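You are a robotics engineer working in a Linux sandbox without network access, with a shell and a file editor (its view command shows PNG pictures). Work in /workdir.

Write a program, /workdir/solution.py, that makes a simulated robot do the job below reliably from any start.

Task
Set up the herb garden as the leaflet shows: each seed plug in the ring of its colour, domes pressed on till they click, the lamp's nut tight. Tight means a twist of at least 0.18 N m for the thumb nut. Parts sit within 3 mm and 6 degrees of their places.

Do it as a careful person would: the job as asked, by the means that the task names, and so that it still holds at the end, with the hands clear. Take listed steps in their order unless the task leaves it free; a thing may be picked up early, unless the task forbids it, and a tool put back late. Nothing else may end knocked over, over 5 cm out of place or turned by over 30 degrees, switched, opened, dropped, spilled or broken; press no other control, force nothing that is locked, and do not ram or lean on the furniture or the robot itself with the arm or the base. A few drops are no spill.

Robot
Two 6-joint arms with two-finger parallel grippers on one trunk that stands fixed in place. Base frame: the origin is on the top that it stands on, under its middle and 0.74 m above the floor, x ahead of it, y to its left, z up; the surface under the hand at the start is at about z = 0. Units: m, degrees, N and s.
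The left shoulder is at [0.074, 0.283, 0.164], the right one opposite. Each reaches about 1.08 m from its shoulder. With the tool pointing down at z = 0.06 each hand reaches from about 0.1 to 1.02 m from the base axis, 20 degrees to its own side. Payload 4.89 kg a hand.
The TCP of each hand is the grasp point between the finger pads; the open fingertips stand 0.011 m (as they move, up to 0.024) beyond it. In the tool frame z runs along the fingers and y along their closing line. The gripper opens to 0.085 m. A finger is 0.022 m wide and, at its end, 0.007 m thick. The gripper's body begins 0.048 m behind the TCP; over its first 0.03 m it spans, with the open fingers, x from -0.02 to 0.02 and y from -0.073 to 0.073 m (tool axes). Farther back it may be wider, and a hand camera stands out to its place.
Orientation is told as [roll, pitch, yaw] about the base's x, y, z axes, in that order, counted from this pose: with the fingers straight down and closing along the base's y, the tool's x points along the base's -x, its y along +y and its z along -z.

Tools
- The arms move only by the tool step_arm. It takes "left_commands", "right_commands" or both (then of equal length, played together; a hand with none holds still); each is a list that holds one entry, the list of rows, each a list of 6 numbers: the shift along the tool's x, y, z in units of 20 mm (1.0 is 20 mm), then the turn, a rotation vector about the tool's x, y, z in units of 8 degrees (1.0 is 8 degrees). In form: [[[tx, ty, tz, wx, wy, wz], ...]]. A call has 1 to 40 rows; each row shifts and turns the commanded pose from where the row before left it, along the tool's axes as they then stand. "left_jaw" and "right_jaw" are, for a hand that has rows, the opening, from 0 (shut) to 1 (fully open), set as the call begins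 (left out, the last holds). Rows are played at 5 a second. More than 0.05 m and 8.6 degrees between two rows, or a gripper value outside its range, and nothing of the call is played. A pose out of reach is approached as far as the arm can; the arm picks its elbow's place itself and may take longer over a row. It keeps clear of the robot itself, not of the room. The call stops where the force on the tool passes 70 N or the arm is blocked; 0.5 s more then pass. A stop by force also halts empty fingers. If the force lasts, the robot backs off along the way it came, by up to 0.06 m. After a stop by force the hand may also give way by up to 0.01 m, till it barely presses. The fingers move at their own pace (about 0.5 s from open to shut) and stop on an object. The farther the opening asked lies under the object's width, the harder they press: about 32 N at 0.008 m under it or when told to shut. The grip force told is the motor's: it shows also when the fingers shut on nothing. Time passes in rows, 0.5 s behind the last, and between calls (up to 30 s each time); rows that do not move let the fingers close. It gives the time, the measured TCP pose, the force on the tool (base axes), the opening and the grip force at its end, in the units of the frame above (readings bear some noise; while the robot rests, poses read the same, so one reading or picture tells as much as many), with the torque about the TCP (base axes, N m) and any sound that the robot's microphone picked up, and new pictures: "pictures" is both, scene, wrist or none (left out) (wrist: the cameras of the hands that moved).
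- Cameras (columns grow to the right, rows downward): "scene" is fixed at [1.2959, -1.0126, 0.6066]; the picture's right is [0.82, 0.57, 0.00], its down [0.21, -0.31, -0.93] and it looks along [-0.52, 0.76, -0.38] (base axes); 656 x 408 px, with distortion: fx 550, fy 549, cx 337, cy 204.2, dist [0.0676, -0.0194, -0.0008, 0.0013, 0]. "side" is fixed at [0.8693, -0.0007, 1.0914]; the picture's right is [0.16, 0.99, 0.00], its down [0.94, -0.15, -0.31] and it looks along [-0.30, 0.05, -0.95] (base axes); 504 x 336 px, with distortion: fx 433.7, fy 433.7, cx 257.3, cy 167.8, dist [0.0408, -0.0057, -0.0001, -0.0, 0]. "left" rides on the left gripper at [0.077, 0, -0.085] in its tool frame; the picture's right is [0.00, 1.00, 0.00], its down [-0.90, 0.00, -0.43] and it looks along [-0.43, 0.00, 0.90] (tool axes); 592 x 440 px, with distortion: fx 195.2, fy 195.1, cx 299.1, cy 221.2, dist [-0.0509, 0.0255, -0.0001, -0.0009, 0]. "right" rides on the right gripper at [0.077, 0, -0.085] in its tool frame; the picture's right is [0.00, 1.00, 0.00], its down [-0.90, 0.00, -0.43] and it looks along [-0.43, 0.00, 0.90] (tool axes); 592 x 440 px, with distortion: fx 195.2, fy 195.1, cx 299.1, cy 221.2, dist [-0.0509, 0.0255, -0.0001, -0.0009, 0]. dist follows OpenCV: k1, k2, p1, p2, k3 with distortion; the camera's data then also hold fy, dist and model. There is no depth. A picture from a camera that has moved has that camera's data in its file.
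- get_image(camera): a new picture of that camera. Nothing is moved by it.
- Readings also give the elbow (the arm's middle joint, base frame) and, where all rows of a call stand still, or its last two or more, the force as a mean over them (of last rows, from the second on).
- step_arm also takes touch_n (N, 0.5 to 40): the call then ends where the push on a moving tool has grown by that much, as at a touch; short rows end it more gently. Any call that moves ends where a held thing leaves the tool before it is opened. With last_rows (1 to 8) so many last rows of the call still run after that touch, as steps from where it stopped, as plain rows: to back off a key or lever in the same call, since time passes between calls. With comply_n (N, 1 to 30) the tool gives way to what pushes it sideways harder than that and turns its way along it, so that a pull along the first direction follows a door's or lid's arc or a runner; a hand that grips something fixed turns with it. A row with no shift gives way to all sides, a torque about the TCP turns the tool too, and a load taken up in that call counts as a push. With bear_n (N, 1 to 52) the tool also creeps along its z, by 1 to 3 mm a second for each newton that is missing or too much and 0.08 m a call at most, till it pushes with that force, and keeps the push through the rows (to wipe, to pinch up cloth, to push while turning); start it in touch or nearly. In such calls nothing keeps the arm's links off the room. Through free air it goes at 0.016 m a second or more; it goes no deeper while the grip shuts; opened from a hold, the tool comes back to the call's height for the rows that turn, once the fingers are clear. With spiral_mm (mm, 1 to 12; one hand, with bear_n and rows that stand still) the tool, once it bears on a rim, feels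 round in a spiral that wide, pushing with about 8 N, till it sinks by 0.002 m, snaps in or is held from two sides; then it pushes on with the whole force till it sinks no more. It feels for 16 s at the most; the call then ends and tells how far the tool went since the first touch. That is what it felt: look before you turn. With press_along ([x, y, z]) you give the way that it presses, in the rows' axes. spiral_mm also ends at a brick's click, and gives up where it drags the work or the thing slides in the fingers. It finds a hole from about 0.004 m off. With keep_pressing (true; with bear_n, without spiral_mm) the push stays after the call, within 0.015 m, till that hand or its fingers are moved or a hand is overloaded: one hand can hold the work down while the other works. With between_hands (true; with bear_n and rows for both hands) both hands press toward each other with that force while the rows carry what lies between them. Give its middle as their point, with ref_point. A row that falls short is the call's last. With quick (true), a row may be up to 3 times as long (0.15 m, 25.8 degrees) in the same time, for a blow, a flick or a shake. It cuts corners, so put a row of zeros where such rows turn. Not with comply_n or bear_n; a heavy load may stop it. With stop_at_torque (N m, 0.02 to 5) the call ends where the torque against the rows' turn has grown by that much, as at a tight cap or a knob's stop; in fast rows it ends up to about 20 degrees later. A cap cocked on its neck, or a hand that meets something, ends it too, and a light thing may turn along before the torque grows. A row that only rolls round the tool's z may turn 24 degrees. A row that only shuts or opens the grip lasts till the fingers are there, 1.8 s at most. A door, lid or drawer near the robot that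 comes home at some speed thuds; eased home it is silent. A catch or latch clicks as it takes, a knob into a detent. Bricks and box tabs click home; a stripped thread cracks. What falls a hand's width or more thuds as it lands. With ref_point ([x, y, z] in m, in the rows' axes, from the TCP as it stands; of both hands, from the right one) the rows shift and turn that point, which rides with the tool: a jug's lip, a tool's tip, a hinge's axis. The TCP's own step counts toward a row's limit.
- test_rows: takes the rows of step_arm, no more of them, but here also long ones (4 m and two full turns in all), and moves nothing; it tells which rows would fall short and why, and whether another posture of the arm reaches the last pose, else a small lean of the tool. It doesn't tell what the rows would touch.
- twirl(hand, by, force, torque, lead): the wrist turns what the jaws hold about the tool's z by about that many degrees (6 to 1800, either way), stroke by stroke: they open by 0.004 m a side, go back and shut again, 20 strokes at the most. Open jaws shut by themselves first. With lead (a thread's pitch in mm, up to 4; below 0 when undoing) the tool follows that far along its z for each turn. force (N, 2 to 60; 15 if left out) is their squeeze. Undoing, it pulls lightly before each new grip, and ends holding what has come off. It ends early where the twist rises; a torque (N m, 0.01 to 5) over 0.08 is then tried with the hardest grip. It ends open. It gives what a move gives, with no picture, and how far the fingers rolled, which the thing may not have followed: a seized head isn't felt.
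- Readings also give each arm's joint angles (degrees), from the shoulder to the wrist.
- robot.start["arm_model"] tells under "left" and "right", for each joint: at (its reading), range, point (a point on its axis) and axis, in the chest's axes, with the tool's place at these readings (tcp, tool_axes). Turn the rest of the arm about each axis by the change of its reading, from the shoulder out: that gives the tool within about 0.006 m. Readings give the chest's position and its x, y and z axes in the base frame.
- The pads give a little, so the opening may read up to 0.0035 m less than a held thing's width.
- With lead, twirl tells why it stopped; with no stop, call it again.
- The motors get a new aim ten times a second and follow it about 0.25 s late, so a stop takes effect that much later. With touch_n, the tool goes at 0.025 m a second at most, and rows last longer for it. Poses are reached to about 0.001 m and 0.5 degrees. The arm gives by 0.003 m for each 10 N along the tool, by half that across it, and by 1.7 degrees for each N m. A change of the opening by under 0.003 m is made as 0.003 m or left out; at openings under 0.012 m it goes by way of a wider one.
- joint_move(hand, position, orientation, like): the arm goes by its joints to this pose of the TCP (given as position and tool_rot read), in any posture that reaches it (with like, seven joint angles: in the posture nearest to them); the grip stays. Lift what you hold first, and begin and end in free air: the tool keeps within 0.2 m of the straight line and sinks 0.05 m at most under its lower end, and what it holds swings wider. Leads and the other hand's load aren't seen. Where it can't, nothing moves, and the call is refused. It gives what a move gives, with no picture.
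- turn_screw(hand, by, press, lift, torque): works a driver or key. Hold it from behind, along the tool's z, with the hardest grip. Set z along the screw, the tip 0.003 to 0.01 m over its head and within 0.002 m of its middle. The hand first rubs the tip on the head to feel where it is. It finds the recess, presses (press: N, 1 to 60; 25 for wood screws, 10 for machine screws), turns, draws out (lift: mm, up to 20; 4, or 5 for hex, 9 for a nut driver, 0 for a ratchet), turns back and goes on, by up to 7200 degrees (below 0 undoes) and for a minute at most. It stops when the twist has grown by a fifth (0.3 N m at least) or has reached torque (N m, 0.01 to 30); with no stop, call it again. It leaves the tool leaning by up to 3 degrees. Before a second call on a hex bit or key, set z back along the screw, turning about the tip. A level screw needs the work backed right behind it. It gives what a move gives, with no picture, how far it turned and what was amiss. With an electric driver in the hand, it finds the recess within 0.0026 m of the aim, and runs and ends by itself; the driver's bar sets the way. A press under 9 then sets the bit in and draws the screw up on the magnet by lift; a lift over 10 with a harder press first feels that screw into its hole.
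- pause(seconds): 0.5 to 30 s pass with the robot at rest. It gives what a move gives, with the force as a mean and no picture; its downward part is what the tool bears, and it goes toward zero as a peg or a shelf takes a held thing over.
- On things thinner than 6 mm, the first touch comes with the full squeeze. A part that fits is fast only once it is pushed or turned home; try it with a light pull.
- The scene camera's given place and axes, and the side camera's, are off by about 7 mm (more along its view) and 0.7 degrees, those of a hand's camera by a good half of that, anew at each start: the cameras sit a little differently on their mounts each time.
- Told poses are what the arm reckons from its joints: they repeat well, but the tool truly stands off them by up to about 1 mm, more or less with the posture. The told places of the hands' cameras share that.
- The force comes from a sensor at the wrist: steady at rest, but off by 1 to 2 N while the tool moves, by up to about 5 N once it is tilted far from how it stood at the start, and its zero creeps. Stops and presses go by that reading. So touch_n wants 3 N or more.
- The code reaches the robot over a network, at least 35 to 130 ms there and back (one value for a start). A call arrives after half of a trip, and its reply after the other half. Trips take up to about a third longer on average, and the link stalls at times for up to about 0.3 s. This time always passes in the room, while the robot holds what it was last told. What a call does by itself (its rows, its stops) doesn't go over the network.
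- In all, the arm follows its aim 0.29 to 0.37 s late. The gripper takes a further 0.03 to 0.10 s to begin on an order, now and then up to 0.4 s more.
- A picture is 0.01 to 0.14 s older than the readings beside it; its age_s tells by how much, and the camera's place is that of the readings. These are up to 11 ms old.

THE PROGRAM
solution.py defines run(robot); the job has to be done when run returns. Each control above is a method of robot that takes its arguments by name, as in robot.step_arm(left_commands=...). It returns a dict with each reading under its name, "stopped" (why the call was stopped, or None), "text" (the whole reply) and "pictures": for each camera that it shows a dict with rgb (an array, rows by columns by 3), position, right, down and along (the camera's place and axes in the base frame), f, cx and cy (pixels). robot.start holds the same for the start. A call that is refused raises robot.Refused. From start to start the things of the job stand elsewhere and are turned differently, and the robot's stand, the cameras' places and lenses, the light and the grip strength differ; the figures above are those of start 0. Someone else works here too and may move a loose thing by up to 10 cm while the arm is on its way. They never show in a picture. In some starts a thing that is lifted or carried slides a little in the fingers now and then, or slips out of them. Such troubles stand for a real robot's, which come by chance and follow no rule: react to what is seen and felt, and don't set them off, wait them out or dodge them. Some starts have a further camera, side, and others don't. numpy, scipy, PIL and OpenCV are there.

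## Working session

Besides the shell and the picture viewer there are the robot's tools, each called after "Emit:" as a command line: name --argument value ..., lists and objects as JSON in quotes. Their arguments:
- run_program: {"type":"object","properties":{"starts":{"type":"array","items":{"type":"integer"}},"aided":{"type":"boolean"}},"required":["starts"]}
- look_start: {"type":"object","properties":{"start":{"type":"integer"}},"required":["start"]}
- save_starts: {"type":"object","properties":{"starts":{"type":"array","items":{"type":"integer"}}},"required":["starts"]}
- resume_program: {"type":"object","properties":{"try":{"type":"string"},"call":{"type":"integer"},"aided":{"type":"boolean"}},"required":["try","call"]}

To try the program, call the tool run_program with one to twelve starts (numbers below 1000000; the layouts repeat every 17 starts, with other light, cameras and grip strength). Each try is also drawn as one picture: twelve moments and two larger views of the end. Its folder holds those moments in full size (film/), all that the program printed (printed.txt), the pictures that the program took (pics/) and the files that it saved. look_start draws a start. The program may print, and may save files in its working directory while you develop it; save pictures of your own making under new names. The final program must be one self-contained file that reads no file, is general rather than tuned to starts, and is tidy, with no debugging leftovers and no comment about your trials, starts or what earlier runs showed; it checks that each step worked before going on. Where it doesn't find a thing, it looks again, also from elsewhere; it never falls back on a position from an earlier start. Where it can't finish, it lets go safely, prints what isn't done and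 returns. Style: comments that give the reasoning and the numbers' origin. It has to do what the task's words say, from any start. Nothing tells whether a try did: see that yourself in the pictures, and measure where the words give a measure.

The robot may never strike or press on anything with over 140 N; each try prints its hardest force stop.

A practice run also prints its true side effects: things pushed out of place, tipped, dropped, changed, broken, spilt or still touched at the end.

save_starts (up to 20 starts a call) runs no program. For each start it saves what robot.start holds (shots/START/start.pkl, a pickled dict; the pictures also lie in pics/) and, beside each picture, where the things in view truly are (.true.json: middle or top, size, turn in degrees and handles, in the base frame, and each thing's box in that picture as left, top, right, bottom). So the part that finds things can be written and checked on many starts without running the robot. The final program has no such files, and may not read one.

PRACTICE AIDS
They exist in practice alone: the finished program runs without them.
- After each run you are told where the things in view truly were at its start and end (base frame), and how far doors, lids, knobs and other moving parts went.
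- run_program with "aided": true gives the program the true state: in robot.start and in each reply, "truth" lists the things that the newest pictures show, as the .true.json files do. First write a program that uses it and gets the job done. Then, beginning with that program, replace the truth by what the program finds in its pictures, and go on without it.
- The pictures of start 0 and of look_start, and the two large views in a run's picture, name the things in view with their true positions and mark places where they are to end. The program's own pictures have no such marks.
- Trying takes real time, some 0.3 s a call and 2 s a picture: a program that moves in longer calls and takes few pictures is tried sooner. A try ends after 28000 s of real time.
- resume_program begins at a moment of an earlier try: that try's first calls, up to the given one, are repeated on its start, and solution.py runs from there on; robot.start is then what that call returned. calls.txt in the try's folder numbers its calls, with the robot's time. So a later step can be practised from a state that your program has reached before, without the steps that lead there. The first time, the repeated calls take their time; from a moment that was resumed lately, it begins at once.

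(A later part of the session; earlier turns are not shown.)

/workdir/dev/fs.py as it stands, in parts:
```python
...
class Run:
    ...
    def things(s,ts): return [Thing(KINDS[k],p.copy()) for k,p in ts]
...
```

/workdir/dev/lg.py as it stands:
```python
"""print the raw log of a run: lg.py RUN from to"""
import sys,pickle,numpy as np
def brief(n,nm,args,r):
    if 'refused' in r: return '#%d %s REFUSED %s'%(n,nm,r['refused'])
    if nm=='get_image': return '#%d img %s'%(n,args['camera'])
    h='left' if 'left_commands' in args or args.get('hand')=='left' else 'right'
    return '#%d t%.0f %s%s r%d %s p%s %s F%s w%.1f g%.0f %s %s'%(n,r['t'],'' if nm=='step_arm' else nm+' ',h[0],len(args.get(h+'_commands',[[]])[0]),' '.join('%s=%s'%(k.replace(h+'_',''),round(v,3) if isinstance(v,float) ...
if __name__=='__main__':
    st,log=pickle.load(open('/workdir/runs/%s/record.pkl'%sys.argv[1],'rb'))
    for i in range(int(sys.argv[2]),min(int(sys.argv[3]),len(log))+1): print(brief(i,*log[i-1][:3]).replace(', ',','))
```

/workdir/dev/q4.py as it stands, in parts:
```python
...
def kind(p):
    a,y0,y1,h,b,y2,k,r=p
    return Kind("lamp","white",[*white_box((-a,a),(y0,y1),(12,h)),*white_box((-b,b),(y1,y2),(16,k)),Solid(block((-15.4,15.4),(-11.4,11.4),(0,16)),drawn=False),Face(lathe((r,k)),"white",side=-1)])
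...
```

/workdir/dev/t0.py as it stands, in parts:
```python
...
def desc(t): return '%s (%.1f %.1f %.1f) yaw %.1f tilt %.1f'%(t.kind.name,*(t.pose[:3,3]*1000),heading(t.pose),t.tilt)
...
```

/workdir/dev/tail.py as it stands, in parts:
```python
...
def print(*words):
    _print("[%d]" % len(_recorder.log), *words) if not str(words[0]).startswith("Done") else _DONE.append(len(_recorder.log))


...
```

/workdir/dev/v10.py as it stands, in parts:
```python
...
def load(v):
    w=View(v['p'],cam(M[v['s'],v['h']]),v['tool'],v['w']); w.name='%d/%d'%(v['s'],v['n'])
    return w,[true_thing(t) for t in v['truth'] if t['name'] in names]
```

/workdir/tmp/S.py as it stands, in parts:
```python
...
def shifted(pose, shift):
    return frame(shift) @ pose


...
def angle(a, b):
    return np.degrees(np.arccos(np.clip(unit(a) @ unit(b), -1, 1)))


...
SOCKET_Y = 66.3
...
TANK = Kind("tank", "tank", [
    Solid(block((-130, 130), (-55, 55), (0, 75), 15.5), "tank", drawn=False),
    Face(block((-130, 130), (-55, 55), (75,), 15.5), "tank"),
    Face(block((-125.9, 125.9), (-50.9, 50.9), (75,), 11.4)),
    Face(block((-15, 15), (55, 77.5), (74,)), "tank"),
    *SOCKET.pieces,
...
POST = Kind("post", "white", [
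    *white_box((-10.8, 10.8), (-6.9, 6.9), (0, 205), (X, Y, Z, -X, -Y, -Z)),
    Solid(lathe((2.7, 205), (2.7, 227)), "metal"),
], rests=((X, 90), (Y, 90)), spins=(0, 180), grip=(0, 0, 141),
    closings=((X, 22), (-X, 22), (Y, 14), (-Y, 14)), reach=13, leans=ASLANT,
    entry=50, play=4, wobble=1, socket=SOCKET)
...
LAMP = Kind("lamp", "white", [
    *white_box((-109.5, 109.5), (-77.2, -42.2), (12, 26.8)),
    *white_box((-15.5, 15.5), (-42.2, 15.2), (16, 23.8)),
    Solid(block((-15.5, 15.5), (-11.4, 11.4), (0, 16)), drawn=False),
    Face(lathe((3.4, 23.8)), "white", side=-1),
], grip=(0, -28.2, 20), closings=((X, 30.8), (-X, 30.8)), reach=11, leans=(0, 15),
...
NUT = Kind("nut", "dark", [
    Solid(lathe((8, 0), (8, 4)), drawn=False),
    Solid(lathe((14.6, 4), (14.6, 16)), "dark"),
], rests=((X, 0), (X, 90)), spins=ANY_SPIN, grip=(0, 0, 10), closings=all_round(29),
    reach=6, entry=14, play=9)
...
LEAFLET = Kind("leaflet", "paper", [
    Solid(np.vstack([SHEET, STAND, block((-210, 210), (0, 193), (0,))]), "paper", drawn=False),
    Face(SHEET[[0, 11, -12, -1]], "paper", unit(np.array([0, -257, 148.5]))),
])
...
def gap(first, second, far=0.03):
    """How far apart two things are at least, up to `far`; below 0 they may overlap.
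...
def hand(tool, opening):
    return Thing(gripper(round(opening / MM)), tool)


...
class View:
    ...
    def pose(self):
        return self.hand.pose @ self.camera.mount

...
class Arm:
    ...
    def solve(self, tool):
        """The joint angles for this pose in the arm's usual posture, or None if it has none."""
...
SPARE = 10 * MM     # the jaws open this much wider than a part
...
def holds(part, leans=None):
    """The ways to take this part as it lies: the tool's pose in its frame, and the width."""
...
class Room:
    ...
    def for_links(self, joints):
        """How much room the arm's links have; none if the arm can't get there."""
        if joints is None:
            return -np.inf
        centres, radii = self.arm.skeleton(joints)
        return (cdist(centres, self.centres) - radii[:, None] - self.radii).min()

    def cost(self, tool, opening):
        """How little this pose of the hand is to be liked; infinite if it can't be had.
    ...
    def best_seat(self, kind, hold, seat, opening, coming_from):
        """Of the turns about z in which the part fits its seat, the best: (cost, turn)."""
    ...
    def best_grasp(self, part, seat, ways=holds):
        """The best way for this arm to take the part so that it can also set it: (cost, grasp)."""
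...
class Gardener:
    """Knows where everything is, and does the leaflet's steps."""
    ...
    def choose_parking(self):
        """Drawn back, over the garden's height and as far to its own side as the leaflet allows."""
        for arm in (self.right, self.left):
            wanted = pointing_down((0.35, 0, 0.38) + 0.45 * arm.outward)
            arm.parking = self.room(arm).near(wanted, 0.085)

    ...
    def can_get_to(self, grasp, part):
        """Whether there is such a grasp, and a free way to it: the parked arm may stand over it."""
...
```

View /workdir/runs/024_start1024/film.png

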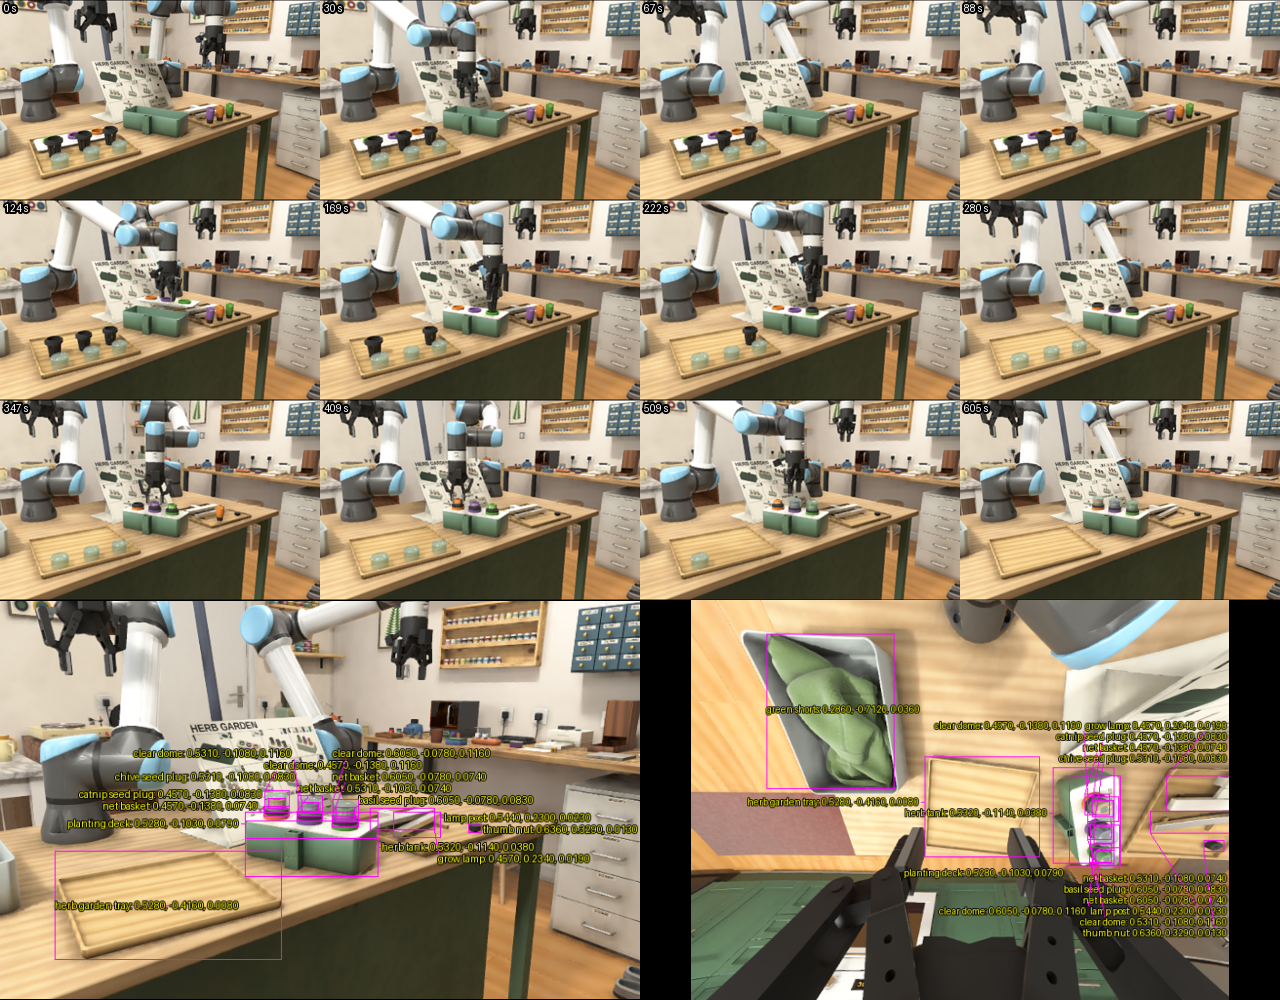

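```bash
cd /workdir/dev && cat tr.py; cat fs.py; python3 tr.py 024_start1016 deck 60 152 | cut -c1-200; python3 fs.py 024_start1016 62 152 | cut -c1-190 | head -90
```

```text
"""truth of one thing over a run: tr.py RUN word from to"""
import pickle,sys
st,log=pickle.load(open('/workdir/runs/%s/record.pkl'%sys.argv[1],'rb')); last=None
for i in range(int(sys.argv[3]),min(int(sys.argv[4]),len(log))+1):
    T=[(t['centre'],t['yaw'],t.get('tilt')) for t in log[i-1][2].get('truth',[]) if sys.argv[2] in t['name']]
    if T and T!=last and log[i-1][0]=='get_image': print('#%d'%i,T); last=T
"""the stored fits of a run.  fs.py RUN [from to] [show ids] [scale]"""
from rp import *
KINDS={k.name:k for k in (TANK,LEAFLET,SOCKET,*KIT)}
class Run:
    def __init__(s,run):
        s.R=Replay(run); s.fits=pickle.load(open(s.R.dir+'/fits.pkl','rb')); s.cache={}
    def view(s,spec):
        n,tool,op,mount=spec
        if n not in s.cache:
            p=list(s.R.log[n-1][2]['pictures'].values())[0]; c=cam(); c.mount=mount
            v=View(dict(p,rgb=cv2.imread(s.R.files[n])[:,:,::-1].copy()),c,tool,op); v.n=n; s.cache[n]=v
            if len(s.cache)>40: s.cache.pop(next(iter(s.cache)))
        return s.cache[n]
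    def things(s,ts): return [Thing(KINDS[k],p.copy()) for k,p in ts]
    def truth(s,n): return s.R.log[n-1][2].get('truth',[])
    def line(s,i):
        f=s.fits[i]; t=s.things(f['after'])[0]; b=s.things(f['before'])[0]
        return 'fit[%d] %s v%s %.2f %s moved %s%s'%(i,f['who'],[v[0] for v in f['views']],f['sure'],desc(t),np.round((t.middle-b.middle)*1000,1).tolist(),vs_truth(t,s.truth(f['views'][-1][0])))
    def show(s,ids,scale=2,crop=True,path='../tmp/a.png'):
        sheet([overlay(s.view(v),s.things(s.fits[i]['after']),s.things(s.fits[i]['others']),scale=scale,crop=crop,text='%d v%d %.2f'%(i,v[0],s.fits[i]['sure'])) for i in ids for v in s.fits[i]['views']],path,1800)
if __name__=='__main__':
    r=Run(sys.argv[1]); a,b=int(sys.argv[2]),int(sys.argv[3])
    for n in range(a,min(b,len(r.R.log))+1):
        if r.R.log[n-1][0]!='get_image':
            from lg import brief as br
            print(br(n,*r.R.log[n-1][:3]).replace(', ',',')[:200])
        F=[i for i,f in enumerate(r.fits) if f['n']==n]
        tr=[i for i in F if r.fits[i]['who']=='trial']
        keep=set(tr[:1]+sorted(tr,key=lambda i:-r.fits[i]['sure'])[:1])
        for i in F:
            f=r.fits[i]
            if (f['who']=='forget_moved' and f['sure']>.55) or (f['who']=='trial' and i not in keep): continue
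            print('    ',r.line(i))
    if len(sys.argv)>4: r.show(list(map(int,sys.argv[4].split(','))),float(sys.argv[5]) if len(sys.argv)>5 else 2,crop=len(sys.argv)<=6)
#60 [([0.402, -0.356, 0.022], 81.0, 4)]
#73 [([0.483, -0.036, 0.108], -36.0, 1)]
#75 [([0.415, -0.013, 0.09], -35.0, 0)]
#82 [([0.418, -0.014, 0.089], -35.0, 1)]
#91 [([0.418, -0.013, 0.089], -35.0, 2)]
#97 [([0.418, -0.013, 0.09], -35.0, 0)]
#103 [([0.417, -0.013, 0.089], -34.0, 0)]
#113 [([0.418, -0.012, 0.089], -34.0, 2)]
#119 [([0.418, -0.012, 0.09], -34.0, 1)]
#126 [([0.42, -0.013, 0.09], -35.0, 0)]
#135 [([0.418, -0.012, 0.089], -34.0, 2)]
#143 [([0.416, -0.012, 0.09], -34.0, 0)]
#151 [([0.415, -0.013, 0.079], -34.0, 0)]
#63 t157 r r27 jaw=0.753 p[386.8,-278.0,117.7] [0.9,19.6,97.3] F[-0.8,0.3,1.1] w64.4 g0  
     fit[89] measure v[64] 0.97 deck (401.8 -355.4 12.0) yaw 81.7 tilt 3.8 moved [0.2, 0.6, 0.3] err [0.2, 0.1, 0.5] true yaw 81 tilt 4
#65 t160 r r8  p[397.2,-349.4,68.7] [2.2,18.9,97.7] F[-0.7,0.0,1.1] w64.4 g0  
     fit[96] measure v[64, 66] 0.95 deck (401.5 -355.5 12.4) yaw 81.6 tilt 4.1 moved [-0.2, -0.2, 0.3] err [0.0, -0.1, 0.9] true yaw 81 tilt 4
     fit[97] measure v[64, 66] 0.57 deck (402.3 -357.0 5.0) yaw 81.2 tilt 0.0 moved [0.8, -1.5, 0.0] err [0.3, -1.0, -6.5] true yaw 81 tilt 4
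#67 t162 r r3  p[396.6,-350.2,69.7] [2.2,18.9,97.7] F[-0.2,-0.1,0.6] w64.4 g0  
#68 t163 r r3  p[396.8,-350.1,69.6] [2.2,18.9,97.7] F[0.1,0.0,0.6] w64.4 g0  
#69 t164 r r3  p[395.9,-349.2,69.5] [2.2,18.9,97.7] F[-0.2,0.0,0.6] w64.4 g0  
#70 t167 r r9 touch_n=4 p[396.2,-348.9,47.4] [2.2,18.9,97.7] F[-0.3,0.2,1.0] w64.4 g0  
#71 t169 r r4 jaw=0.0 p[396.2,-349.0,47.6] [2.3,18.7,97.8] F[-0.6,-0.1,0.9] w52.4 g30  
#72 t176 r r34  p[492.7,-33.6,133.3] [-0.2,22.1,-20.0] F[1.1,-0.6,0.6] w52.4 g31  
     fit[98] trial v[73] 0.91 deck (481.7 -36.0 99.0) yaw -35.1 tilt 0.3 moved [-0.3, 0.0, 0.2] err [-1.2, 0.0, 1.5] true yaw -36 tilt 1
     fit[99] follow_garden v[73] 0.91 tank (415.7 -12.7 -0.0) yaw -34.4 tilt 0.0 moved [0.2, -0.1, -0.0] err [0.1, 0.7, -0.5] true yaw -36 tilt 0
     fit[100] seat v[73] 0.99 tank (414.8 -13.5 -0.0) yaw -35.4 tilt 0.2 moved [-0.9, -1.0, 0.0] err [-0.7, -0.3, -0.5] true yaw -36 tilt 0
#74 t179 r r7  p[425.2,-10.4,115.3] [-0.2,22.0,-19.2] F[0.4,0.0,0.3] w52.4 g31  
     fit[101] trial v[75] 0.92 deck (414.4 -12.9 81.1) yaw -34.3 tilt 0.1 moved [0.0, 0.0, 0.0] err [-0.6, 0.1, 1.6] true yaw -35 tilt 0
     fit[102] follow_garden v[75] 0.85 tank (416.2 -12.6 -0.0) yaw -34.4 tilt 0.0 moved [0.5, 0.1, 0.0] err [0.6, 0.8, -0.5] true yaw -36 tilt 0
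     fit[103] seat v[73, 75] 0.00 tank (416.2 -12.6 -0.0) yaw -34.4 tilt 0.0 moved [0.0, 0.0, 0.0] err [0.6, 0.8, -0.5] true yaw -36 tilt 0
#76 t180 r r3  p[427.6,-10.3,114.9] [-0.2,22.0,-19.2] F[0.4,-1.1,0.4] w52.4 g30  
#77 t181 r r3  p[427.6,-10.3,115.0] [-0.2,22.0,-19.2] F[0.5,-1.2,0.6] w52.4 g31  
#78 t183 r r8 touch_n=4 p[427.1,-9.3,110.7] [-0.2,22.0,-19.2] F[0.6,-0.8,0.8] w52.4 g30 stopped in row 4 (right hand): the force on the tool changed 
#79 t184 r r3 bear_n=6.6 p[426.5,-9.7,109.7] [0.0,21.8,-19.1] F[-0.9,-0.9,3.9] w52.4 g31  
#80 t185 r r2  p[426.5,-9.6,113.3] [0.0,21.8,-19.1] F[0.1,-0.1,-0.2] w52.4 g31  
#81 t187 r r7  p[427.3,-11.2,114.5] [0.0,21.8,-19.1] F[0.6,-0.5,0.5] w52.4 g31  
     fit[104] trial v[82] 0.92 deck (417.1 -13.7 80.1) yaw -34.3 tilt 1.5 moved [0.2, -0.0, -0.1] err [-1.2, 0.4, 1.6] true yaw -35 tilt 1
     fit[105] follow_garden v[82] 0.92 tank (416.3 -12.8 -0.0) yaw -34.3 tilt 0.0 moved [0.1, -0.2, -0.0] err [0.7, 0.6, -0.5] true yaw -36 tilt 0
     fit[106] seat v[73, 82] 0.00 tank (416.3 -12.8 -0.0) yaw -34.3 tilt 0.0 moved [0.0, 0.0, 0.0] err [0.7, 0.6, -0.5] true yaw -36 tilt 0
#83 t189 r r3  p[427.5,-11.1,114.0] [-0.3,23.3,-19.2] F[0.3,-0.6,0.6] w52.4 g31  
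#84 t190 r r3  p[427.4,-11.1,114.6] [-0.3,23.2,-19.2] F[0.7,-0.5,0.7] w52.4 g31  
#85 t192 r r8 touch_n=4 p[427.4,-10.8,109.2] [-0.3,23.2,-19.3] F[0.7,-0.4,0.3] w52.0 g31 stopped in row 5 (right hand): the force on the tool changed 
#86 t193 r r3 bear_n=6.7 p[427.1,-11.0,107.7] [-0.5,23.2,-19.6] F[-0.7,-3.2,2.2] w52.0 g31  
#87 t194 r r5 touch_n=4 p[427.1,-11.1,107.3] [-0.7,23.2,-19.8] F[0.5,-1.5,1.7] w52.0 g30 stopped in row 3 (right hand): the force on the tool changed 
#88 t196 r r3 bear_n=6.7 p[427.2,-11.0,106.9] [-0.9,23.2,-19.8] F[-0.6,-1.5,4.2] w52.4 g31  
#89 t197 r r2  p[427.2,-10.7,112.8] [-0.4,22.9,-19.2] F[1.3,-0.6,-0.5] w52.0 g31  
#90 t199 r r7  p[428.3,-11.2,114.4] [0.0,23.2,-19.0] F[0.2,-0.4,0.7] w52.0 g31  
     fit[107] trial v[91] 0.89 deck (417.8 -13.5 80.3) yaw -34.2 tilt 1.9 moved [0.2, 0.0, 0.1] err [-0.6, -0.5, 1.8] true yaw -35 tilt 2
     fit[108] follow_garden v[91] 0.91 tank (416.4 -12.6 -0.0) yaw -34.2 tilt 0.0 moved [0.0, 0.2, 0.0] err [0.7, -0.2, -0.5] true yaw -36 tilt 0
     fit[109] seat v[73, 91] 0.00 tank (416.4 -12.6 -0.0) yaw -34.2 tilt 0.0 moved [0.0, 0.0, 0.0] err [0.7, -0.2, -0.5] true yaw -36 tilt 0
#92 t200 r r3  p[429.6,-9.0,114.8] [0.0,25.1,-19.0] F[0.6,-1.0,1.0] w52.0 g31  
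#93 t202 r r8 touch_n=4 p[428.9,-9.0,109.9] [-0.1,25.0,-19.0] F[-0.2,0.1,2.9] w52.0 g30 stopped in row 4 (right hand): the force on the tool changed 
#94 t203 r r3 bear_n=7.0 p[428.9,-8.9,109.9] [-0.1,25.0,-19.0] F[-1.0,-0.5,5.7] w52.0 g31  
#95 t204 r r2  p[428.8,-9.0,113.0] [0.0,25.1,-19.0] F[0.6,-1.0,0.6] w52.0 g30  
#96 t206 r r7  p[429.1,-10.9,114.2] [-0.4,25.3,-19.2] F[0.0,-1.0,0.6] w52.0 g30  
     fit[110] trial v[97] 0.90 deck (417.4 -13.0 80.6) yaw -34.2 tilt 0.2 moved [0.0, 0.0, 0.0] err [-0.6, 0.0, 1.1] true yaw -35 tilt 0
     fit[111] follow_garden v[97] 0.86 tank (416.7 -12.4 -0.0) yaw -34.1 tilt 0.0 moved [0.3, 0.2, 0.0] err [1.0, 0.0, -0.5] true yaw -36 tilt 0
     fit[112] seat v[73, 97] 0.00 tank (416.7 -12.4 -0.0) yaw -34.1 tilt 0.0 moved [0.0, 0.0, 0.0] err [1.0, 0.0, -0.5] true yaw -36 tilt 0
#98 t208 r r3  p[428.0,-11.6,114.9] [-0.4,25.3,-19.2] F[0.4,-0.4,0.0] w52.0 g31  
#99 t209 r r8 touch_n=4 p[428.0,-11.4,109.6] [-0.5,25.2,-19.3] F[1.6,0.3,2.1] w52.0 g31 stopped in row 5 (right hand): the force on the tool changed 
#100 t211 r r3 bear_n=6.0 p[428.2,-11.3,109.4] [-0.6,25.2,-19.4] F[0.6,0.5,4.6] w52.0 g30  
#101 t212 r r2  p[428.0,-11.7,113.6] [-0.4,25.3,-19.2] F[0.5,-0.2,0.5] w52.0 g31  
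#102 t214 r r7  p[428.6,-10.7,113.5] [-0.6,26.0,-18.7] F[0.4,-0.4,0.9] w52.0 g30  
     fit[113] trial v[103] 0.89 deck (416.7 -12.9 80.0) yaw -33.6 tilt 0.2 moved [0.1, -0.0, 0.0] err [-0.3, 0.1, 1.5] true yaw -34 tilt 0
     fit[114] follow_garden v[103] 0.92 tank (416.8 -12.3 -0.0) yaw -34.1 tilt 0.0 moved [0.1, 0.1, 0.0] err [1.1, 0.1, -0.5] true yaw -36 tilt 0
     fit[115] seat v[73, 103] 0.00 tank (416.8 -12.3 -0.0) yaw -34.1 tilt 0.0 moved [0.0, 0.0, 0.0] err [1.1, 0.1, -0.5] true yaw -36 tilt 0
#104 t215 r r3  p[429.6,-11.0,114.0] [-0.6,26.0,-18.7] F[0.1,-0.9,0.6] w52.0 g31  
#105 t217 r r3  p[429.4,-11.0,113.7] [-0.6,25.9,-19.2] F[0.5,-0.7,0.7] w52.0 g31  
#106 t218 r r3  p[429.4,-10.9,114.2] [-0.6,25.9,-19.2] F[0.6,-0.5,0.7] w52.0 g31  
#107 t219 r r8 touch_n=4 p[429.5,-10.6,109.8] [-0.6,25.9,-19.2] F[0.5,-0.6,1.0] w52.0 g31 stopped in row 4 (right hand): the force on the tool changed 
#108 t221 r r3 bear_n=6.7 p[429.4,-11.9,108.2] [-0.7,25.9,-19.5] F[0.0,-3.4,1.4] w52.0 g31  
#109 t222 r r5 touch_n=4 p[429.5,-12.0,107.0] [-1.0,25.9,-19.7] F[0.6,-0.6,1.7] w52.0 g30 stopped in row 3 (right hand): the force on the tool changed 
#110 t223 r r3 bear_n=6.7 p[429.5,-11.6,106.9] [-0.9,26.2,-19.5] F[-0.2,0.3,4.7] w52.0 g30  
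#111 t224 r r2  p[429.4,-11.2,112.6] [-0.4,25.8,-19.0] F[1.1,-0.4,0.1] w52.0 g30  
#112 t226 r r7  p[429.2,-10.0,113.9] [-0.1,26.3,-18.7] F[0.6,-0.8,0.7] w52.0 g30  
     fit[116] trial v[113] 0.89 deck (417.9 -12.1 79.9) yaw -33.9 tilt 1.8 moved [0.3, -0.1, -0.6] err [-0.5, -0.0, 1.4] true yaw -34 tilt 2
     fit[117] follow_garden v[113] 0.81 tank (417.0 -11.7 -0.0) yaw -34.0 tilt 0.0 moved [0.2, 0.5, 0.0] err [1.3, 0.7, -0.5] true yaw -35 tilt 0
     fit[118] seat v[73, 113] 0.00 tank (417.0 -11.7 -0.0) yaw -34.0 tilt 0.0 moved [0.0, 0.0, 0.0] err [1.3, 0.7, -0.5] true yaw -35 tilt 0
#114 t228 r r3  p[428.8,-8.6,114.3] [-0.4,28.2,-19.3] F[0.2,-1.1,0.7] w52.0 g30  
#115 t229 r r8 touch_n=4 p[429.2,-8.5,109.6] [-0.3,28.3,-19.3] F[1.0,-0.3,2.3] w52.0 g31 stopped in row 5 (right hand): the force on the tool changed 
#116 t231 r r3 bear_n=6.7 p[429.3,-8.5,109.4] [-0.1,28.4,-19.1] F[0.1,-0.3,4.5] w52.0 g31  
#117 t232 r r2  p[428.9,-8.5,112.3] [-0.1,28.3,-19.1] F[0.9,-0.9,-0.1] w52.0 g30  
#118 t234 r r7  p[429.5,-9.5,115.0] [-0.3,27.8,-18.8] F[0.1,-0.6,1.0] w52.0 g31  
     fit[119] trial v[119] 0.89 deck (417.5 -11.4 81.3) yaw -33.8 tilt 1.0 moved [0.1, -0.0, 0.1] err [-0.7, 0.6, 1.8] true yaw -34 tilt 1
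     fit[120] follow_garden v[119] 0.74 tank (419.4 -13.6 -0.0) yaw -34.4 tilt 0.0 moved [2.5, -1.9, -0.0] err [3.8, -1.2, -0.5] true yaw -35 tilt 0
     fit[121] seat v[73, 119] 0.00 tank (419.4 -13.6 -0.0) yaw -34.4 tilt 0.0 moved [0.0, 0.0, 0.0] err [3.8, -1.2, -0.5] true yaw -35 tilt 0
#120 t235 r r3  p[433.8,-10.1,114.0] [-0.4,28.5,-18.8] F[0.0,-0.1,0.9] w52.0 g30  
#121 t237 r r3  p[433.6,-10.1,114.2] [-0.9,28.7,-19.5] F[0.5,-0.9,1.1] w52.0 g30  
#122 t238 r r8 touch_n=4 p[434.1,-9.8,109.6] [-0.7,28.7,-19.4] F[0.8,-0.7,2.4] w52.0 g31 stopped in row 5 (right hand): the force on the tool changed 
#123 t240 r r3 bear_n=7.1 p[434.1,-9.7,109.6] [-0.7,28.7,-19.4] F[-0.3,-1.7,6.4] w52.0 g30  
#124 t241 r r2  p[433.7,-10.0,112.6] [-0.9,28.7,-19.5] F[0.5,-0.8,0.7] w52.0 g31  
#125 t243 r r7  p[431.7,-11.3,114.3] [-0.9,28.7,-19.5] F[0.8,-0.5,0.9] w52.0 g31  
     fit[122] trial v[126] 0.90 deck (419.2 -13.3 80.9) yaw -34.2 tilt 0.4 moved [0.0, -0.0, 0.1] err [-0.9, -0.2, 1.4] true yaw -35 tilt 0
     fit[123] follow_garden v[126] 0.88 tank (417.1 -11.9 -0.0) yaw -34.0 tilt 0.0 moved [-2.4, 1.7, -0.0] err [1.4, 0.5, -0.5] true yaw -35 tilt 0
     fit[124] seat v[73, 126] 0.00 tank (417.1 -11.9 -0.0) yaw -34.0 tilt 0.0 moved [0.0, 0.0, 0.0] err [1.4, 0.5, -0.5] true yaw -35 tilt 0
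#127 t244 r r3  p[428.4,-12.3,113.1] [-0.6,29.1,-19.4] F[0.8,-0.7,0.8] w52.0 g30  
#128 t246 r r3  p[428.6,-12.1,113.8] [-0.6,29.1,-19.4] F[1.2,-0.7,0.5] w52.0 g31  
#129 t247 r r8 touch_n=4 p[428.4,-11.6,108.9] [-0.5,29.0,-19.5] F[1.6,0.7,0.3] w52.0 g31 stopped in row 5 (right hand): the force on the tool changed 
#130 t248 r r3 bear_n=6.5 p[428.3,-11.3,106.7] [-0.6,29.0,-19.5] F[-1.0,2.6,1.8] w52.0 g31  
#131 t250 r r5 touch_n=4 p[428.4,-11.1,105.8] [-0.9,29.1,-19.6] F[0.9,-0.2,2.0] w52.0 g31 stopped in row 3 (right hand): the force on the tool changed 
#132 t251 r r3 bear_n=6.5 p[428.5,-11.0,105.8] [-0.9,29.1,-19.6] F[0.7,3.8,4.8] w52.0 g31  
#133 t252 r r2  p[428.2,-12.0,112.9] [-0.9,29.0,-19.1] F[0.6,-1.1,0.5] w52.0 g30  
```

```bash
cd /workdir/dev && python3 lg.py 024_start1024 250 266 | cut -c1-170; python3 fs.py 024_start1024 258 266 | cut -c1-190; ls ../runs/024_start1024/pics | tail -5
```

```text
#250 img left
#251 t569 l r8  p[563.5,272.8,64.2] [-1.8,36.4,86.9] F[0.5,-2.3,1.9] w32.0 g0  
#252 img left
#253 t571 l r3  p[562.7,272.0,63.3] [-1.8,36.4,86.9] F[0.2,-2.4,1.5] w32.0 g0  
#254 t574 l r12 touch_n=4 p[562.5,271.9,34.9] [-1.8,36.4,86.9] F[0.2,-1.9,0.7] w32.0 g0  
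#255 t576 l r4 jaw=0.0 p[562.4,271.9,34.8] [-1.8,36.4,86.9] F[0.4,-2.1,1.0] w22.1 g33  
#256 t577 l r5  p[562.2,272.1,115.3] [-1.7,36.3,87.0] F[0.2,-2.7,-0.4] w22.1 g33  
#257 t578 l r2  p[562.0,272.1,115.0] [-1.8,36.3,86.9] F[0.2,-2.7,-0.6] w22.1 g33  
#258 t580 l r3 jaw=0.4 p[562.0,272.1,114.9] [-1.8,36.3,86.9] F[0.2,-2.8,0.5] w34.0 g0  ['heard: thud']
#259 t582 l r3 jaw=0.0 p[562.0,272.1,114.9] [-1.8,36.3,87.0] F[0.5,-2.6,0.4] w0.0 g26  
#260 t582 l r1  p[562.0,272.1,114.9] [-1.8,36.3,87.0] F[0.0,-2.6,0.4] w0.0 g26  
#261 t584 l r3 jaw=1.0 p[561.9,272.2,114.8] [-2.3,36.7,86.7] F[0.2,-2.4,0.5] w85.1 g0  
#262 t590 l r26 jaw=1.0 p[600.7,194.7,240.4] [0.1,0.2,0.1] F[0.6,0.0,0.0] w85.1 g0  
#263 img left
#264 t593 l r7 jaw=1.0 p[601.1,274.9,240.6] [0.1,0.2,0.1] F[0.7,-0.4,0.1] w85.1 g0  
#265 img left
#266 t605 l r19  p[350.4,400.8,380.5] [0.1,0.2,0.1] F[0.9,-0.2,-0.6] w85.1 g0  
#258 t580 l r3 jaw=0.4 p[562.0,272.1,114.9] [-1.8,36.3,86.9] F[0.2,-2.8,0.5] w34.0 g0  ['heard: thud']
#259 t582 l r3 jaw=0.0 p[562.0,272.1,114.9] [-1.8,36.3,87.0] F[0.5,-2.6,0.4] w0.0 g26  
#260 t582 l r1  p[562.0,272.1,114.9] [-1.8,36.3,87.0] F[0.0,-2.6,0.4] w0.0 g26  
#261 t584 l r3 jaw=1.0 p[561.9,272.2,114.8] [-2.3,36.7,86.7] F[0.2,-2.4,0.5] w85.1 g0  
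#262 t590 l r26 jaw=1.0 p[600.7,194.7,240.4] [0.1,0.2,0.1] F[0.6,0.0,0.0] w85.1 g0  
#264 t593 l r7 jaw=1.0 p[601.1,274.9,240.6] [0.1,0.2,0.1] F[0.7,-0.4,0.1] w85.1 g0  
     fit[1058] take_stock v[263, 265] 0.97 post (569.7 120.9 23.8) yaw -167.5 tilt 90.5 moved [-0.2, 0.1, 4.3] err [1.2, 1.7, -0.2] true yaw 13 tilt 89
     fit[1059] take_stock v[263, 265] 0.76 post (525.3 321.0 22.3) yaw 12.5 tilt 89.6 moved [-0.2, 0.0, 4.6] err [5.9, -19.8, 0.2] true yaw 13 tilt 89
#266 t605 l r19  p[350.4,400.8,380.5] [0.1,0.2,0.1] F[0.9,-0.2,-0.6] w85.1 g0  
292_left.png
303_left.json
303_left.png
305_left.json
305_left.png
```

```bash
cd /workdir/dev && python3 fs.py 024_start1016 1 34 | grep -v forget | cut -c1-190 | head -60; python3 fs.py 024_start1016 73 73 99,100,102 3 >/dev/null
```

```text
#1 t6 r r25  p[399.7,-180.5,420.2] [-0.2,0.0,90.1] F[0.3,0.0,0.8] w85.2 g0  
     fit[0] find_leaflet v[2] 0.99 leaflet (256.7 -13.9 0.0) yaw 91.3 tilt 0.0 moved [-0.8, 1.3, 0.0] err [-5.8, 3.0, -1.0] true yaw 91 tilt 0
#3 t10 l r14  p[350.2,300.3,379.8] [0.0,0.0,0.0] F[0.3,-0.2,0.0] w85.2 g0  
#4 t14 r r17  p[550.1,0.0,300.5] [0.2,0.0,80.0] F[-0.3,0.4,1.3] w85.2 g0  
#6 t17 r r9  p[527.4,-87.9,270.4] [0.2,0.0,80.0] F[-0.2,-0.2,1.2] w85.2 g0  
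     fit[1] calibrate v[7] 0.78 tank (485.9 -59.0 -0.0) yaw -36.0 tilt 0.0 moved [-1.0, -0.5, -0.0] err [-7.4, 5.1, -0.5] true yaw -36 tilt 0
#8 t21 r r13  p[453.5,-35.3,130.1] [0.0,0.1,70.1] F[-0.1,-0.2,1.6] w85.2 g0  
     fit[2] calibrate v[7, 9] 0.20 tank (483.4 -46.5 -0.0) yaw -35.4 tilt 0.0 moved [-2.6, 12.6, -0.0] err [68.0, -33.2, -0.5] true yaw -36 tilt 0
#10 t25 r r17  p[637.2,-40.8,299.5] [0.3,0.0,80.0] F[-0.7,-0.7,1.0] w85.2 g0  
#12 t28 r r12  p[447.6,-25.8,270.2] [0.1,-0.1,80.0] F[-0.1,-0.4,1.2] w85.2 g0  
     fit[3] calibrate v[13] 0.90 tank (406.2 -6.5 -0.0) yaw -36.1 tilt 0.0 moved [-0.2, -9.9, -0.0] err [-9.1, 6.7, -0.5] true yaw -36 tilt 0
#14 t32 r r13  p[374.0,17.2,130.0] [0.2,-0.2,70.2] F[-0.3,-0.2,1.3] w85.2 g0  
     fit[4] calibrate v[13, 15] 0.89 tank (409.7 -10.0 -0.0) yaw -36.5 tilt 0.0 moved [3.5, -3.6, -0.0] err [-5.6, 3.1, -0.5] true yaw -36 tilt 0
#16 t40 r r34  p[441.6,-33.4,129.7] [0.0,0.1,-100.0] F[-0.3,-0.1,0.9] w85.2 g0  
     fit[5] calibrate v[13, 15, 17] 0.76 tank (414.8 -13.2 -0.0) yaw -35.7 tilt 0.0 moved [4.9, -3.1, 0.0] err [-0.6, -0.0, -0.5] true yaw -36 tilt 0
#18 t43 r r12  p[374.3,16.0,270.2] [0.3,0.0,-90.1] F[0.2,-0.2,1.2] w85.2 g0  
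     fit[6] calibrate v[13, 15, 17, 19] 0.74 tank (414.7 -13.2 -0.0) yaw -35.5 tilt 0.0 moved [-0.0, 0.0, 0.0] err [-0.7, 0.0, -0.5] true yaw -36 tilt 0
#20 t49 r r24  p[350.6,-300.0,379.3] [0.2,0.1,-0.2] F[-0.1,0.1,0.9] w85.2 g0  
#21 t54 l r22  p[456.1,-42.2,270.2] [0.1,0.0,80.1] F[-0.3,-0.2,0.2] w85.2 g0  
     fit[7] calibrate v[22] 0.88 tank (416.6 -17.6 -0.0) yaw -35.7 tilt 0.0 moved [1.8, -4.4, -0.0] err [1.2, -4.4, -0.5] true yaw -36 tilt 0
#23 t57 l r13  p[384.5,5.7,130.4] [0.2,0.0,70.2] F[0.3,-0.2,0.3] w85.2 g0  
     fit[8] calibrate v[22, 24] 0.88 tank (417.1 -12.9 -0.0) yaw -36.2 tilt 0.0 moved [0.6, 4.6, -0.0] err [1.8, 0.2, -0.5] true yaw -36 tilt 0
#25 t66 l r36  p[449.7,-36.5,130.5] [0.0,0.0,-100.0] F[-0.4,-0.1,-0.1] w85.2 g0  
     fit[9] calibrate v[22, 24, 26] 0.87 tank (415.4 -12.5 -0.0) yaw -35.2 tilt 0.0 moved [-1.9, 0.5, 0.0] err [-0.1, 0.8, -0.5] true yaw -36 tilt 0
#27 t69 l r12  p[374.5,16.1,270.3] [0.2,-0.1,-90.0] F[0.4,-0.1,-0.2] w85.2 g0  
     fit[10] calibrate v[22, 24, 26, 28] 0.78 tank (415.4 -12.5 -0.0) yaw -35.0 tilt 0.0 moved [0.0, 0.0, 0.0] err [-0.1, 0.8, -0.5] true yaw -36 tilt 0
#29 t75 l r24  p[349.4,299.9,379.6] [-0.1,0.1,-0.1] F[0.1,-0.3,-0.1] w85.2 g0  
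#30 t80 r r22  p[399.6,-179.6,420.2] [-0.1,0.0,89.9] F[-0.1,-0.6,1.5] w85.2 g0  
     fit[11] find_leaflet v[31] 0.72 leaflet (259.3 -17.0 0.0) yaw 91.9 tilt 0.0 moved [-2.9, 1.7, 0.0] err [-3.1, -1.2, -1.0] true yaw 91 tilt 0
#32 t87 r r27 jaw=1.0 p[520.1,-314.7,239.8] [0.0,-0.1,0.0] F[0.4,-0.1,1.0] w85.2 g0  
#34 t89 r r5 jaw=1.0 p[539.9,-324.9,240.0] [0.0,-0.1,0.0] F[-0.7,0.6,0.9] w85.2 g0  
```

View /workdir/tmp/a.png

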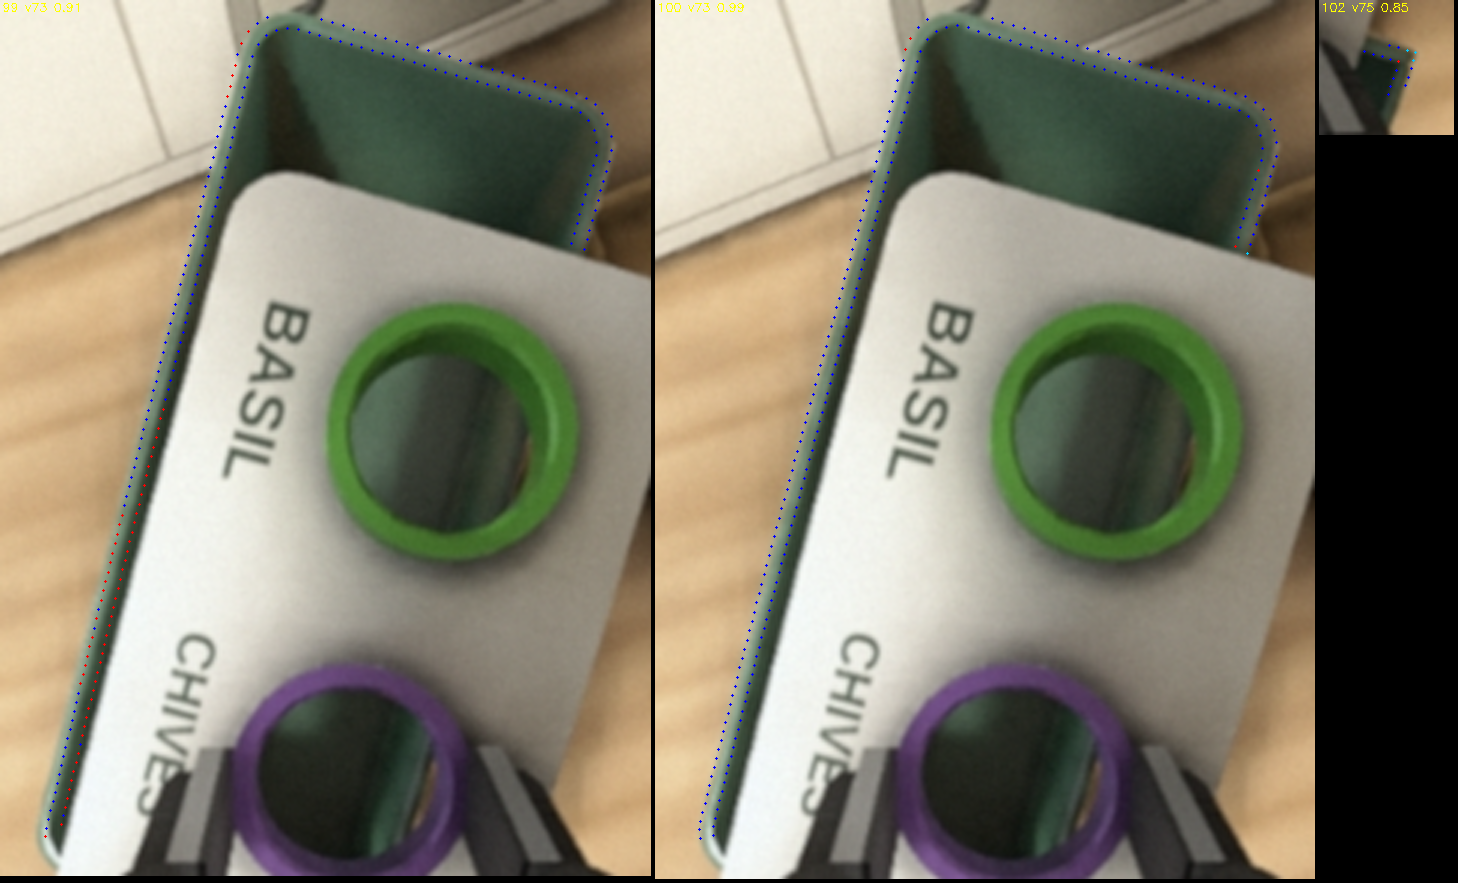

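```bash
cd /workdir/dev && cat tail.py | head -70; cat > q20.py <<'EOF'
"""attempts per insertion, from the stored fits: q20.py prefixes"""
import sys,glob,pickle,collections,re
C=collections.defaultdict(list)
for d in sorted(sum((glob.glob('/workdir/runs/%s_*'%p) for p in sys.argv[1].split(',')),[])):
    try: F=pickle.load(open(d+'/fits.pkl','rb'))
    except Exception: continue
    cur=None; n=collections.Counter(); load=None
    for f in F:
        if f['who']=='trial': load=f['after'][0][0]
        if f['who']=='seat' and len(f['views'])>1: n[(load,cur)]+=1
        if f['who']=='measure': cur=f['n']
    for (k,c),v in n.items(): C[k.split()[-1]].append((v,d.split('/')[-1]))
for k,v in C.items(): print(k,sorted(collections.Counter(a for a,_ in v).items()),[(a,b[:3]+b[9:]) for a,b in v if a>2])
EOF
python3 q20.py 019,020,021,022,023,024
```

```text
# ---- development only: record the replies
import pickle as _pickle, traceback as _traceback, time as _time
_run = run


class _Recorder:
    def __init__(self, robot):
        self._robot, self.start, self.Refused, self.log = robot, robot.start, robot.Refused, []

    def __getattr__(self, name):
        def call(**arguments):
            cpu = _time.process_time()
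            try:
                reply = getattr(self._robot, name)(**arguments)
            except self.Refused as refusal:
                self.log.append((name, arguments, {"refused": str(refusal)}, cpu))
                raise
            kept = dict(reply)
            kept["pictures"] = {c: {k: v for k, v in p.items() if k != "rgb"}
                                for c, p in (reply.get("pictures") or {}).items()}
            self.log.append((name, arguments, kept, cpu))
            extra = [l for l in reply["text"].split("\n") if l.startswith("heard") or "leant" in l]
            if extra and extra != ["heard: snap"]:
                print("   #", len(self.log), extra)
            return reply
        return call


_FITS, _fit, _look = [], fit, Arm.look


def fit(things, views, others, doubt, *a, **k):
    import sys
    who, T = sys._getframe(1).f_code.co_name, lambda ts: [(t.kind.name, t.pose) for t in ts]
    before = T(things)
    sure = _fit(things, views, others, doubt, *a, **k)
    if who != "search":
        _FITS.append(dict(who=who, n=len(_recorder.log), before=before, after=T(things), others=T(others), doubt=doubt, a=a,
                          sure=sure, views=[(v.n, v.hand.pose, v.opening_, v.camera.mount) for v in views]))
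    return sure


def _tagged(self):
    view = _look(self)
    view.n, view.opening_ = len(_recorder.log), self.opening
    return view


Arm.look = _tagged
_print = print


def print(*words):
    _print("[%d]" % len(_recorder.log), *words) if not str(words[0]).startswith("Done") else _DONE.append(len(_recorder.log))


_DONE = []


def run(robot):
    global _recorder
    recorder = _recorder = _Recorder(robot)
    began = _time.time()
    try:
        _run(recorder)
    except Exception:
        print(_traceback.format_exc())
    finally:
deck [(1, 49), (3, 1), (10, 1)] [(3, '0221012'), (10, '0241016')]
basket [(1, 151), (12, 7)] [(12, '0221015'), (12, '0221015'), (12, '0221015'), (12, '0221015'), (12, '0221015'), (12, '0221015'), (12, '0221015')]
plug [(1, 145), (12, 6)] [(12, '0221013'), (12, '0221013'), (12, '0221013'), (12, '0221013'), (12, '0221013'), (12, '0221014')]
dome [(1, 133), (2, 1), (10, 1), (12, 5)] [(10, '0201004'), (12, '0221014'), (12, '0221014'), (12, '0221014'), (12, '0221014'), (12, '0221014')]
post [(1, 35), (2, 1), (3, 2), (4, 3), (7, 1)] [(4, '0201004'), (4, '02024'), (4, '02224'), (7, '0231018'), (3, '0241023'), (3, '0241025')]
lamp [(1, 39), (2, 1), (3, 1)] [(3, '0221010')]
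nut [(1, 39), (2, 1), (3, 1)] [(3, '0241014')]
```

```bash
cd /workdir/dev && cat > q21.py <<'EOF'
"""why a part can't be taken: q21.py RUN fit_index"""
from fs import *
r=Run(sys.argv[1]); f=r.fits[int(sys.argv[2])]
robot=types.SimpleNamespace(start=r.R.start if hasattr(r.R,'start') else pickle.load(open(r.R.dir+'/record.pkl','rb'))[0])
s=int(sys.argv[1].split('start')[1]); robot.start=pickle.load(open(f'../shots/{s}/start.pkl','rb'))
g=Gardener(robot); part=r.things(f['after'])[0]; O=r.things(f['others'])
g.fixed=[t for t in O if t.kind is LEAFLET]; g.built={'tank':[t for t in O if t.kind is TANK][0]}
g.loose=[t for t in O if t.kind not in (LEAFLET,TANK)]+[part]; g.choose_parking()
print([desc(t) for t in O if t.kind in (LAMP,LEAFLET,NUT)],desc(part))
seat=g.seat(POST,g.built['tank'],(0,SOCKET_Y,25))
for arm in (g.left,g.right):
    room=g.room(arm,part)
    for hold,w in holds(part):
        tool=part.pose@hold; j=arm.solve(tool)
        print(arm.side,'lean %.0f'%angle(tool[:3,2],-Z),'cam z %.2f'%tool[2,0],'w',w,'links %.3f'%room.for_links(j),'above %.3f'%room.for_links(arm.solve(shifted(tool,.07*Z))),[(t.kind.name,round(gap(hand(tool,w+SPARE),t)*1000,1)) for t in room.things if gap(hand(tool,w+SPARE),t)<.015],'cost %.2f'%room.cost(tool,w+SPARE),'seat',room.best_seat(POST,hold,seat,w+SPARE,tool))
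    c,gr=room.best_grasp(part,seat); print(c,gr and g.can_get_to(gr,part))
EOF
python3 q21.py 024_start1024 1058; python3 fs.py 024_start1024 265 265 1058 3 >/dev/null
```

```text
['leaflet (336.1 5.4 0.0) yaw 98.7 tilt 0.0', 'lamp (431.7 238.1 5.2) yaw 87.7 tilt 0.4', 'nut (637.5 330.1 5.4) yaw -0.2 tilt 0.0'] post (569.7 120.9 23.8) yaw -167.5 tilt 90.5
left lean 61 cam z 0.87 w 0.022 links 0.013 above 0.013 [('lamp', np.float64(-10.2))] cost inf seat (np.float64(3.1754524098959163), 180)
left lean 49 cam z 0.75 w 0.022 links 0.019 above 0.019 [('lamp', np.float64(-3.5))] cost inf seat (np.float64(3.47503302151222), 180)
left lean 37 cam z 0.60 w 0.022 links 0.030 above 0.030 [('lamp', np.float64(-1.9))] cost inf seat (np.float64(3.724490040761731), 180)
inf None
right lean 61 cam z 0.87 w 0.022 links -inf above -inf [('lamp', np.float64(-10.2))] cost inf seat (np.float64(1.7101189533624512), 0)
right lean 49 cam z 0.75 w 0.022 links -inf above -inf [('lamp', np.float64(-3.5))] cost inf seat (np.float64(2.275505765422225), 0)
right lean 37 cam z 0.60 w 0.022 links -inf above -inf [('lamp', np.float64(-1.9))] cost inf seat (np.float64(2.8828704785802706), 0)
inf None
```

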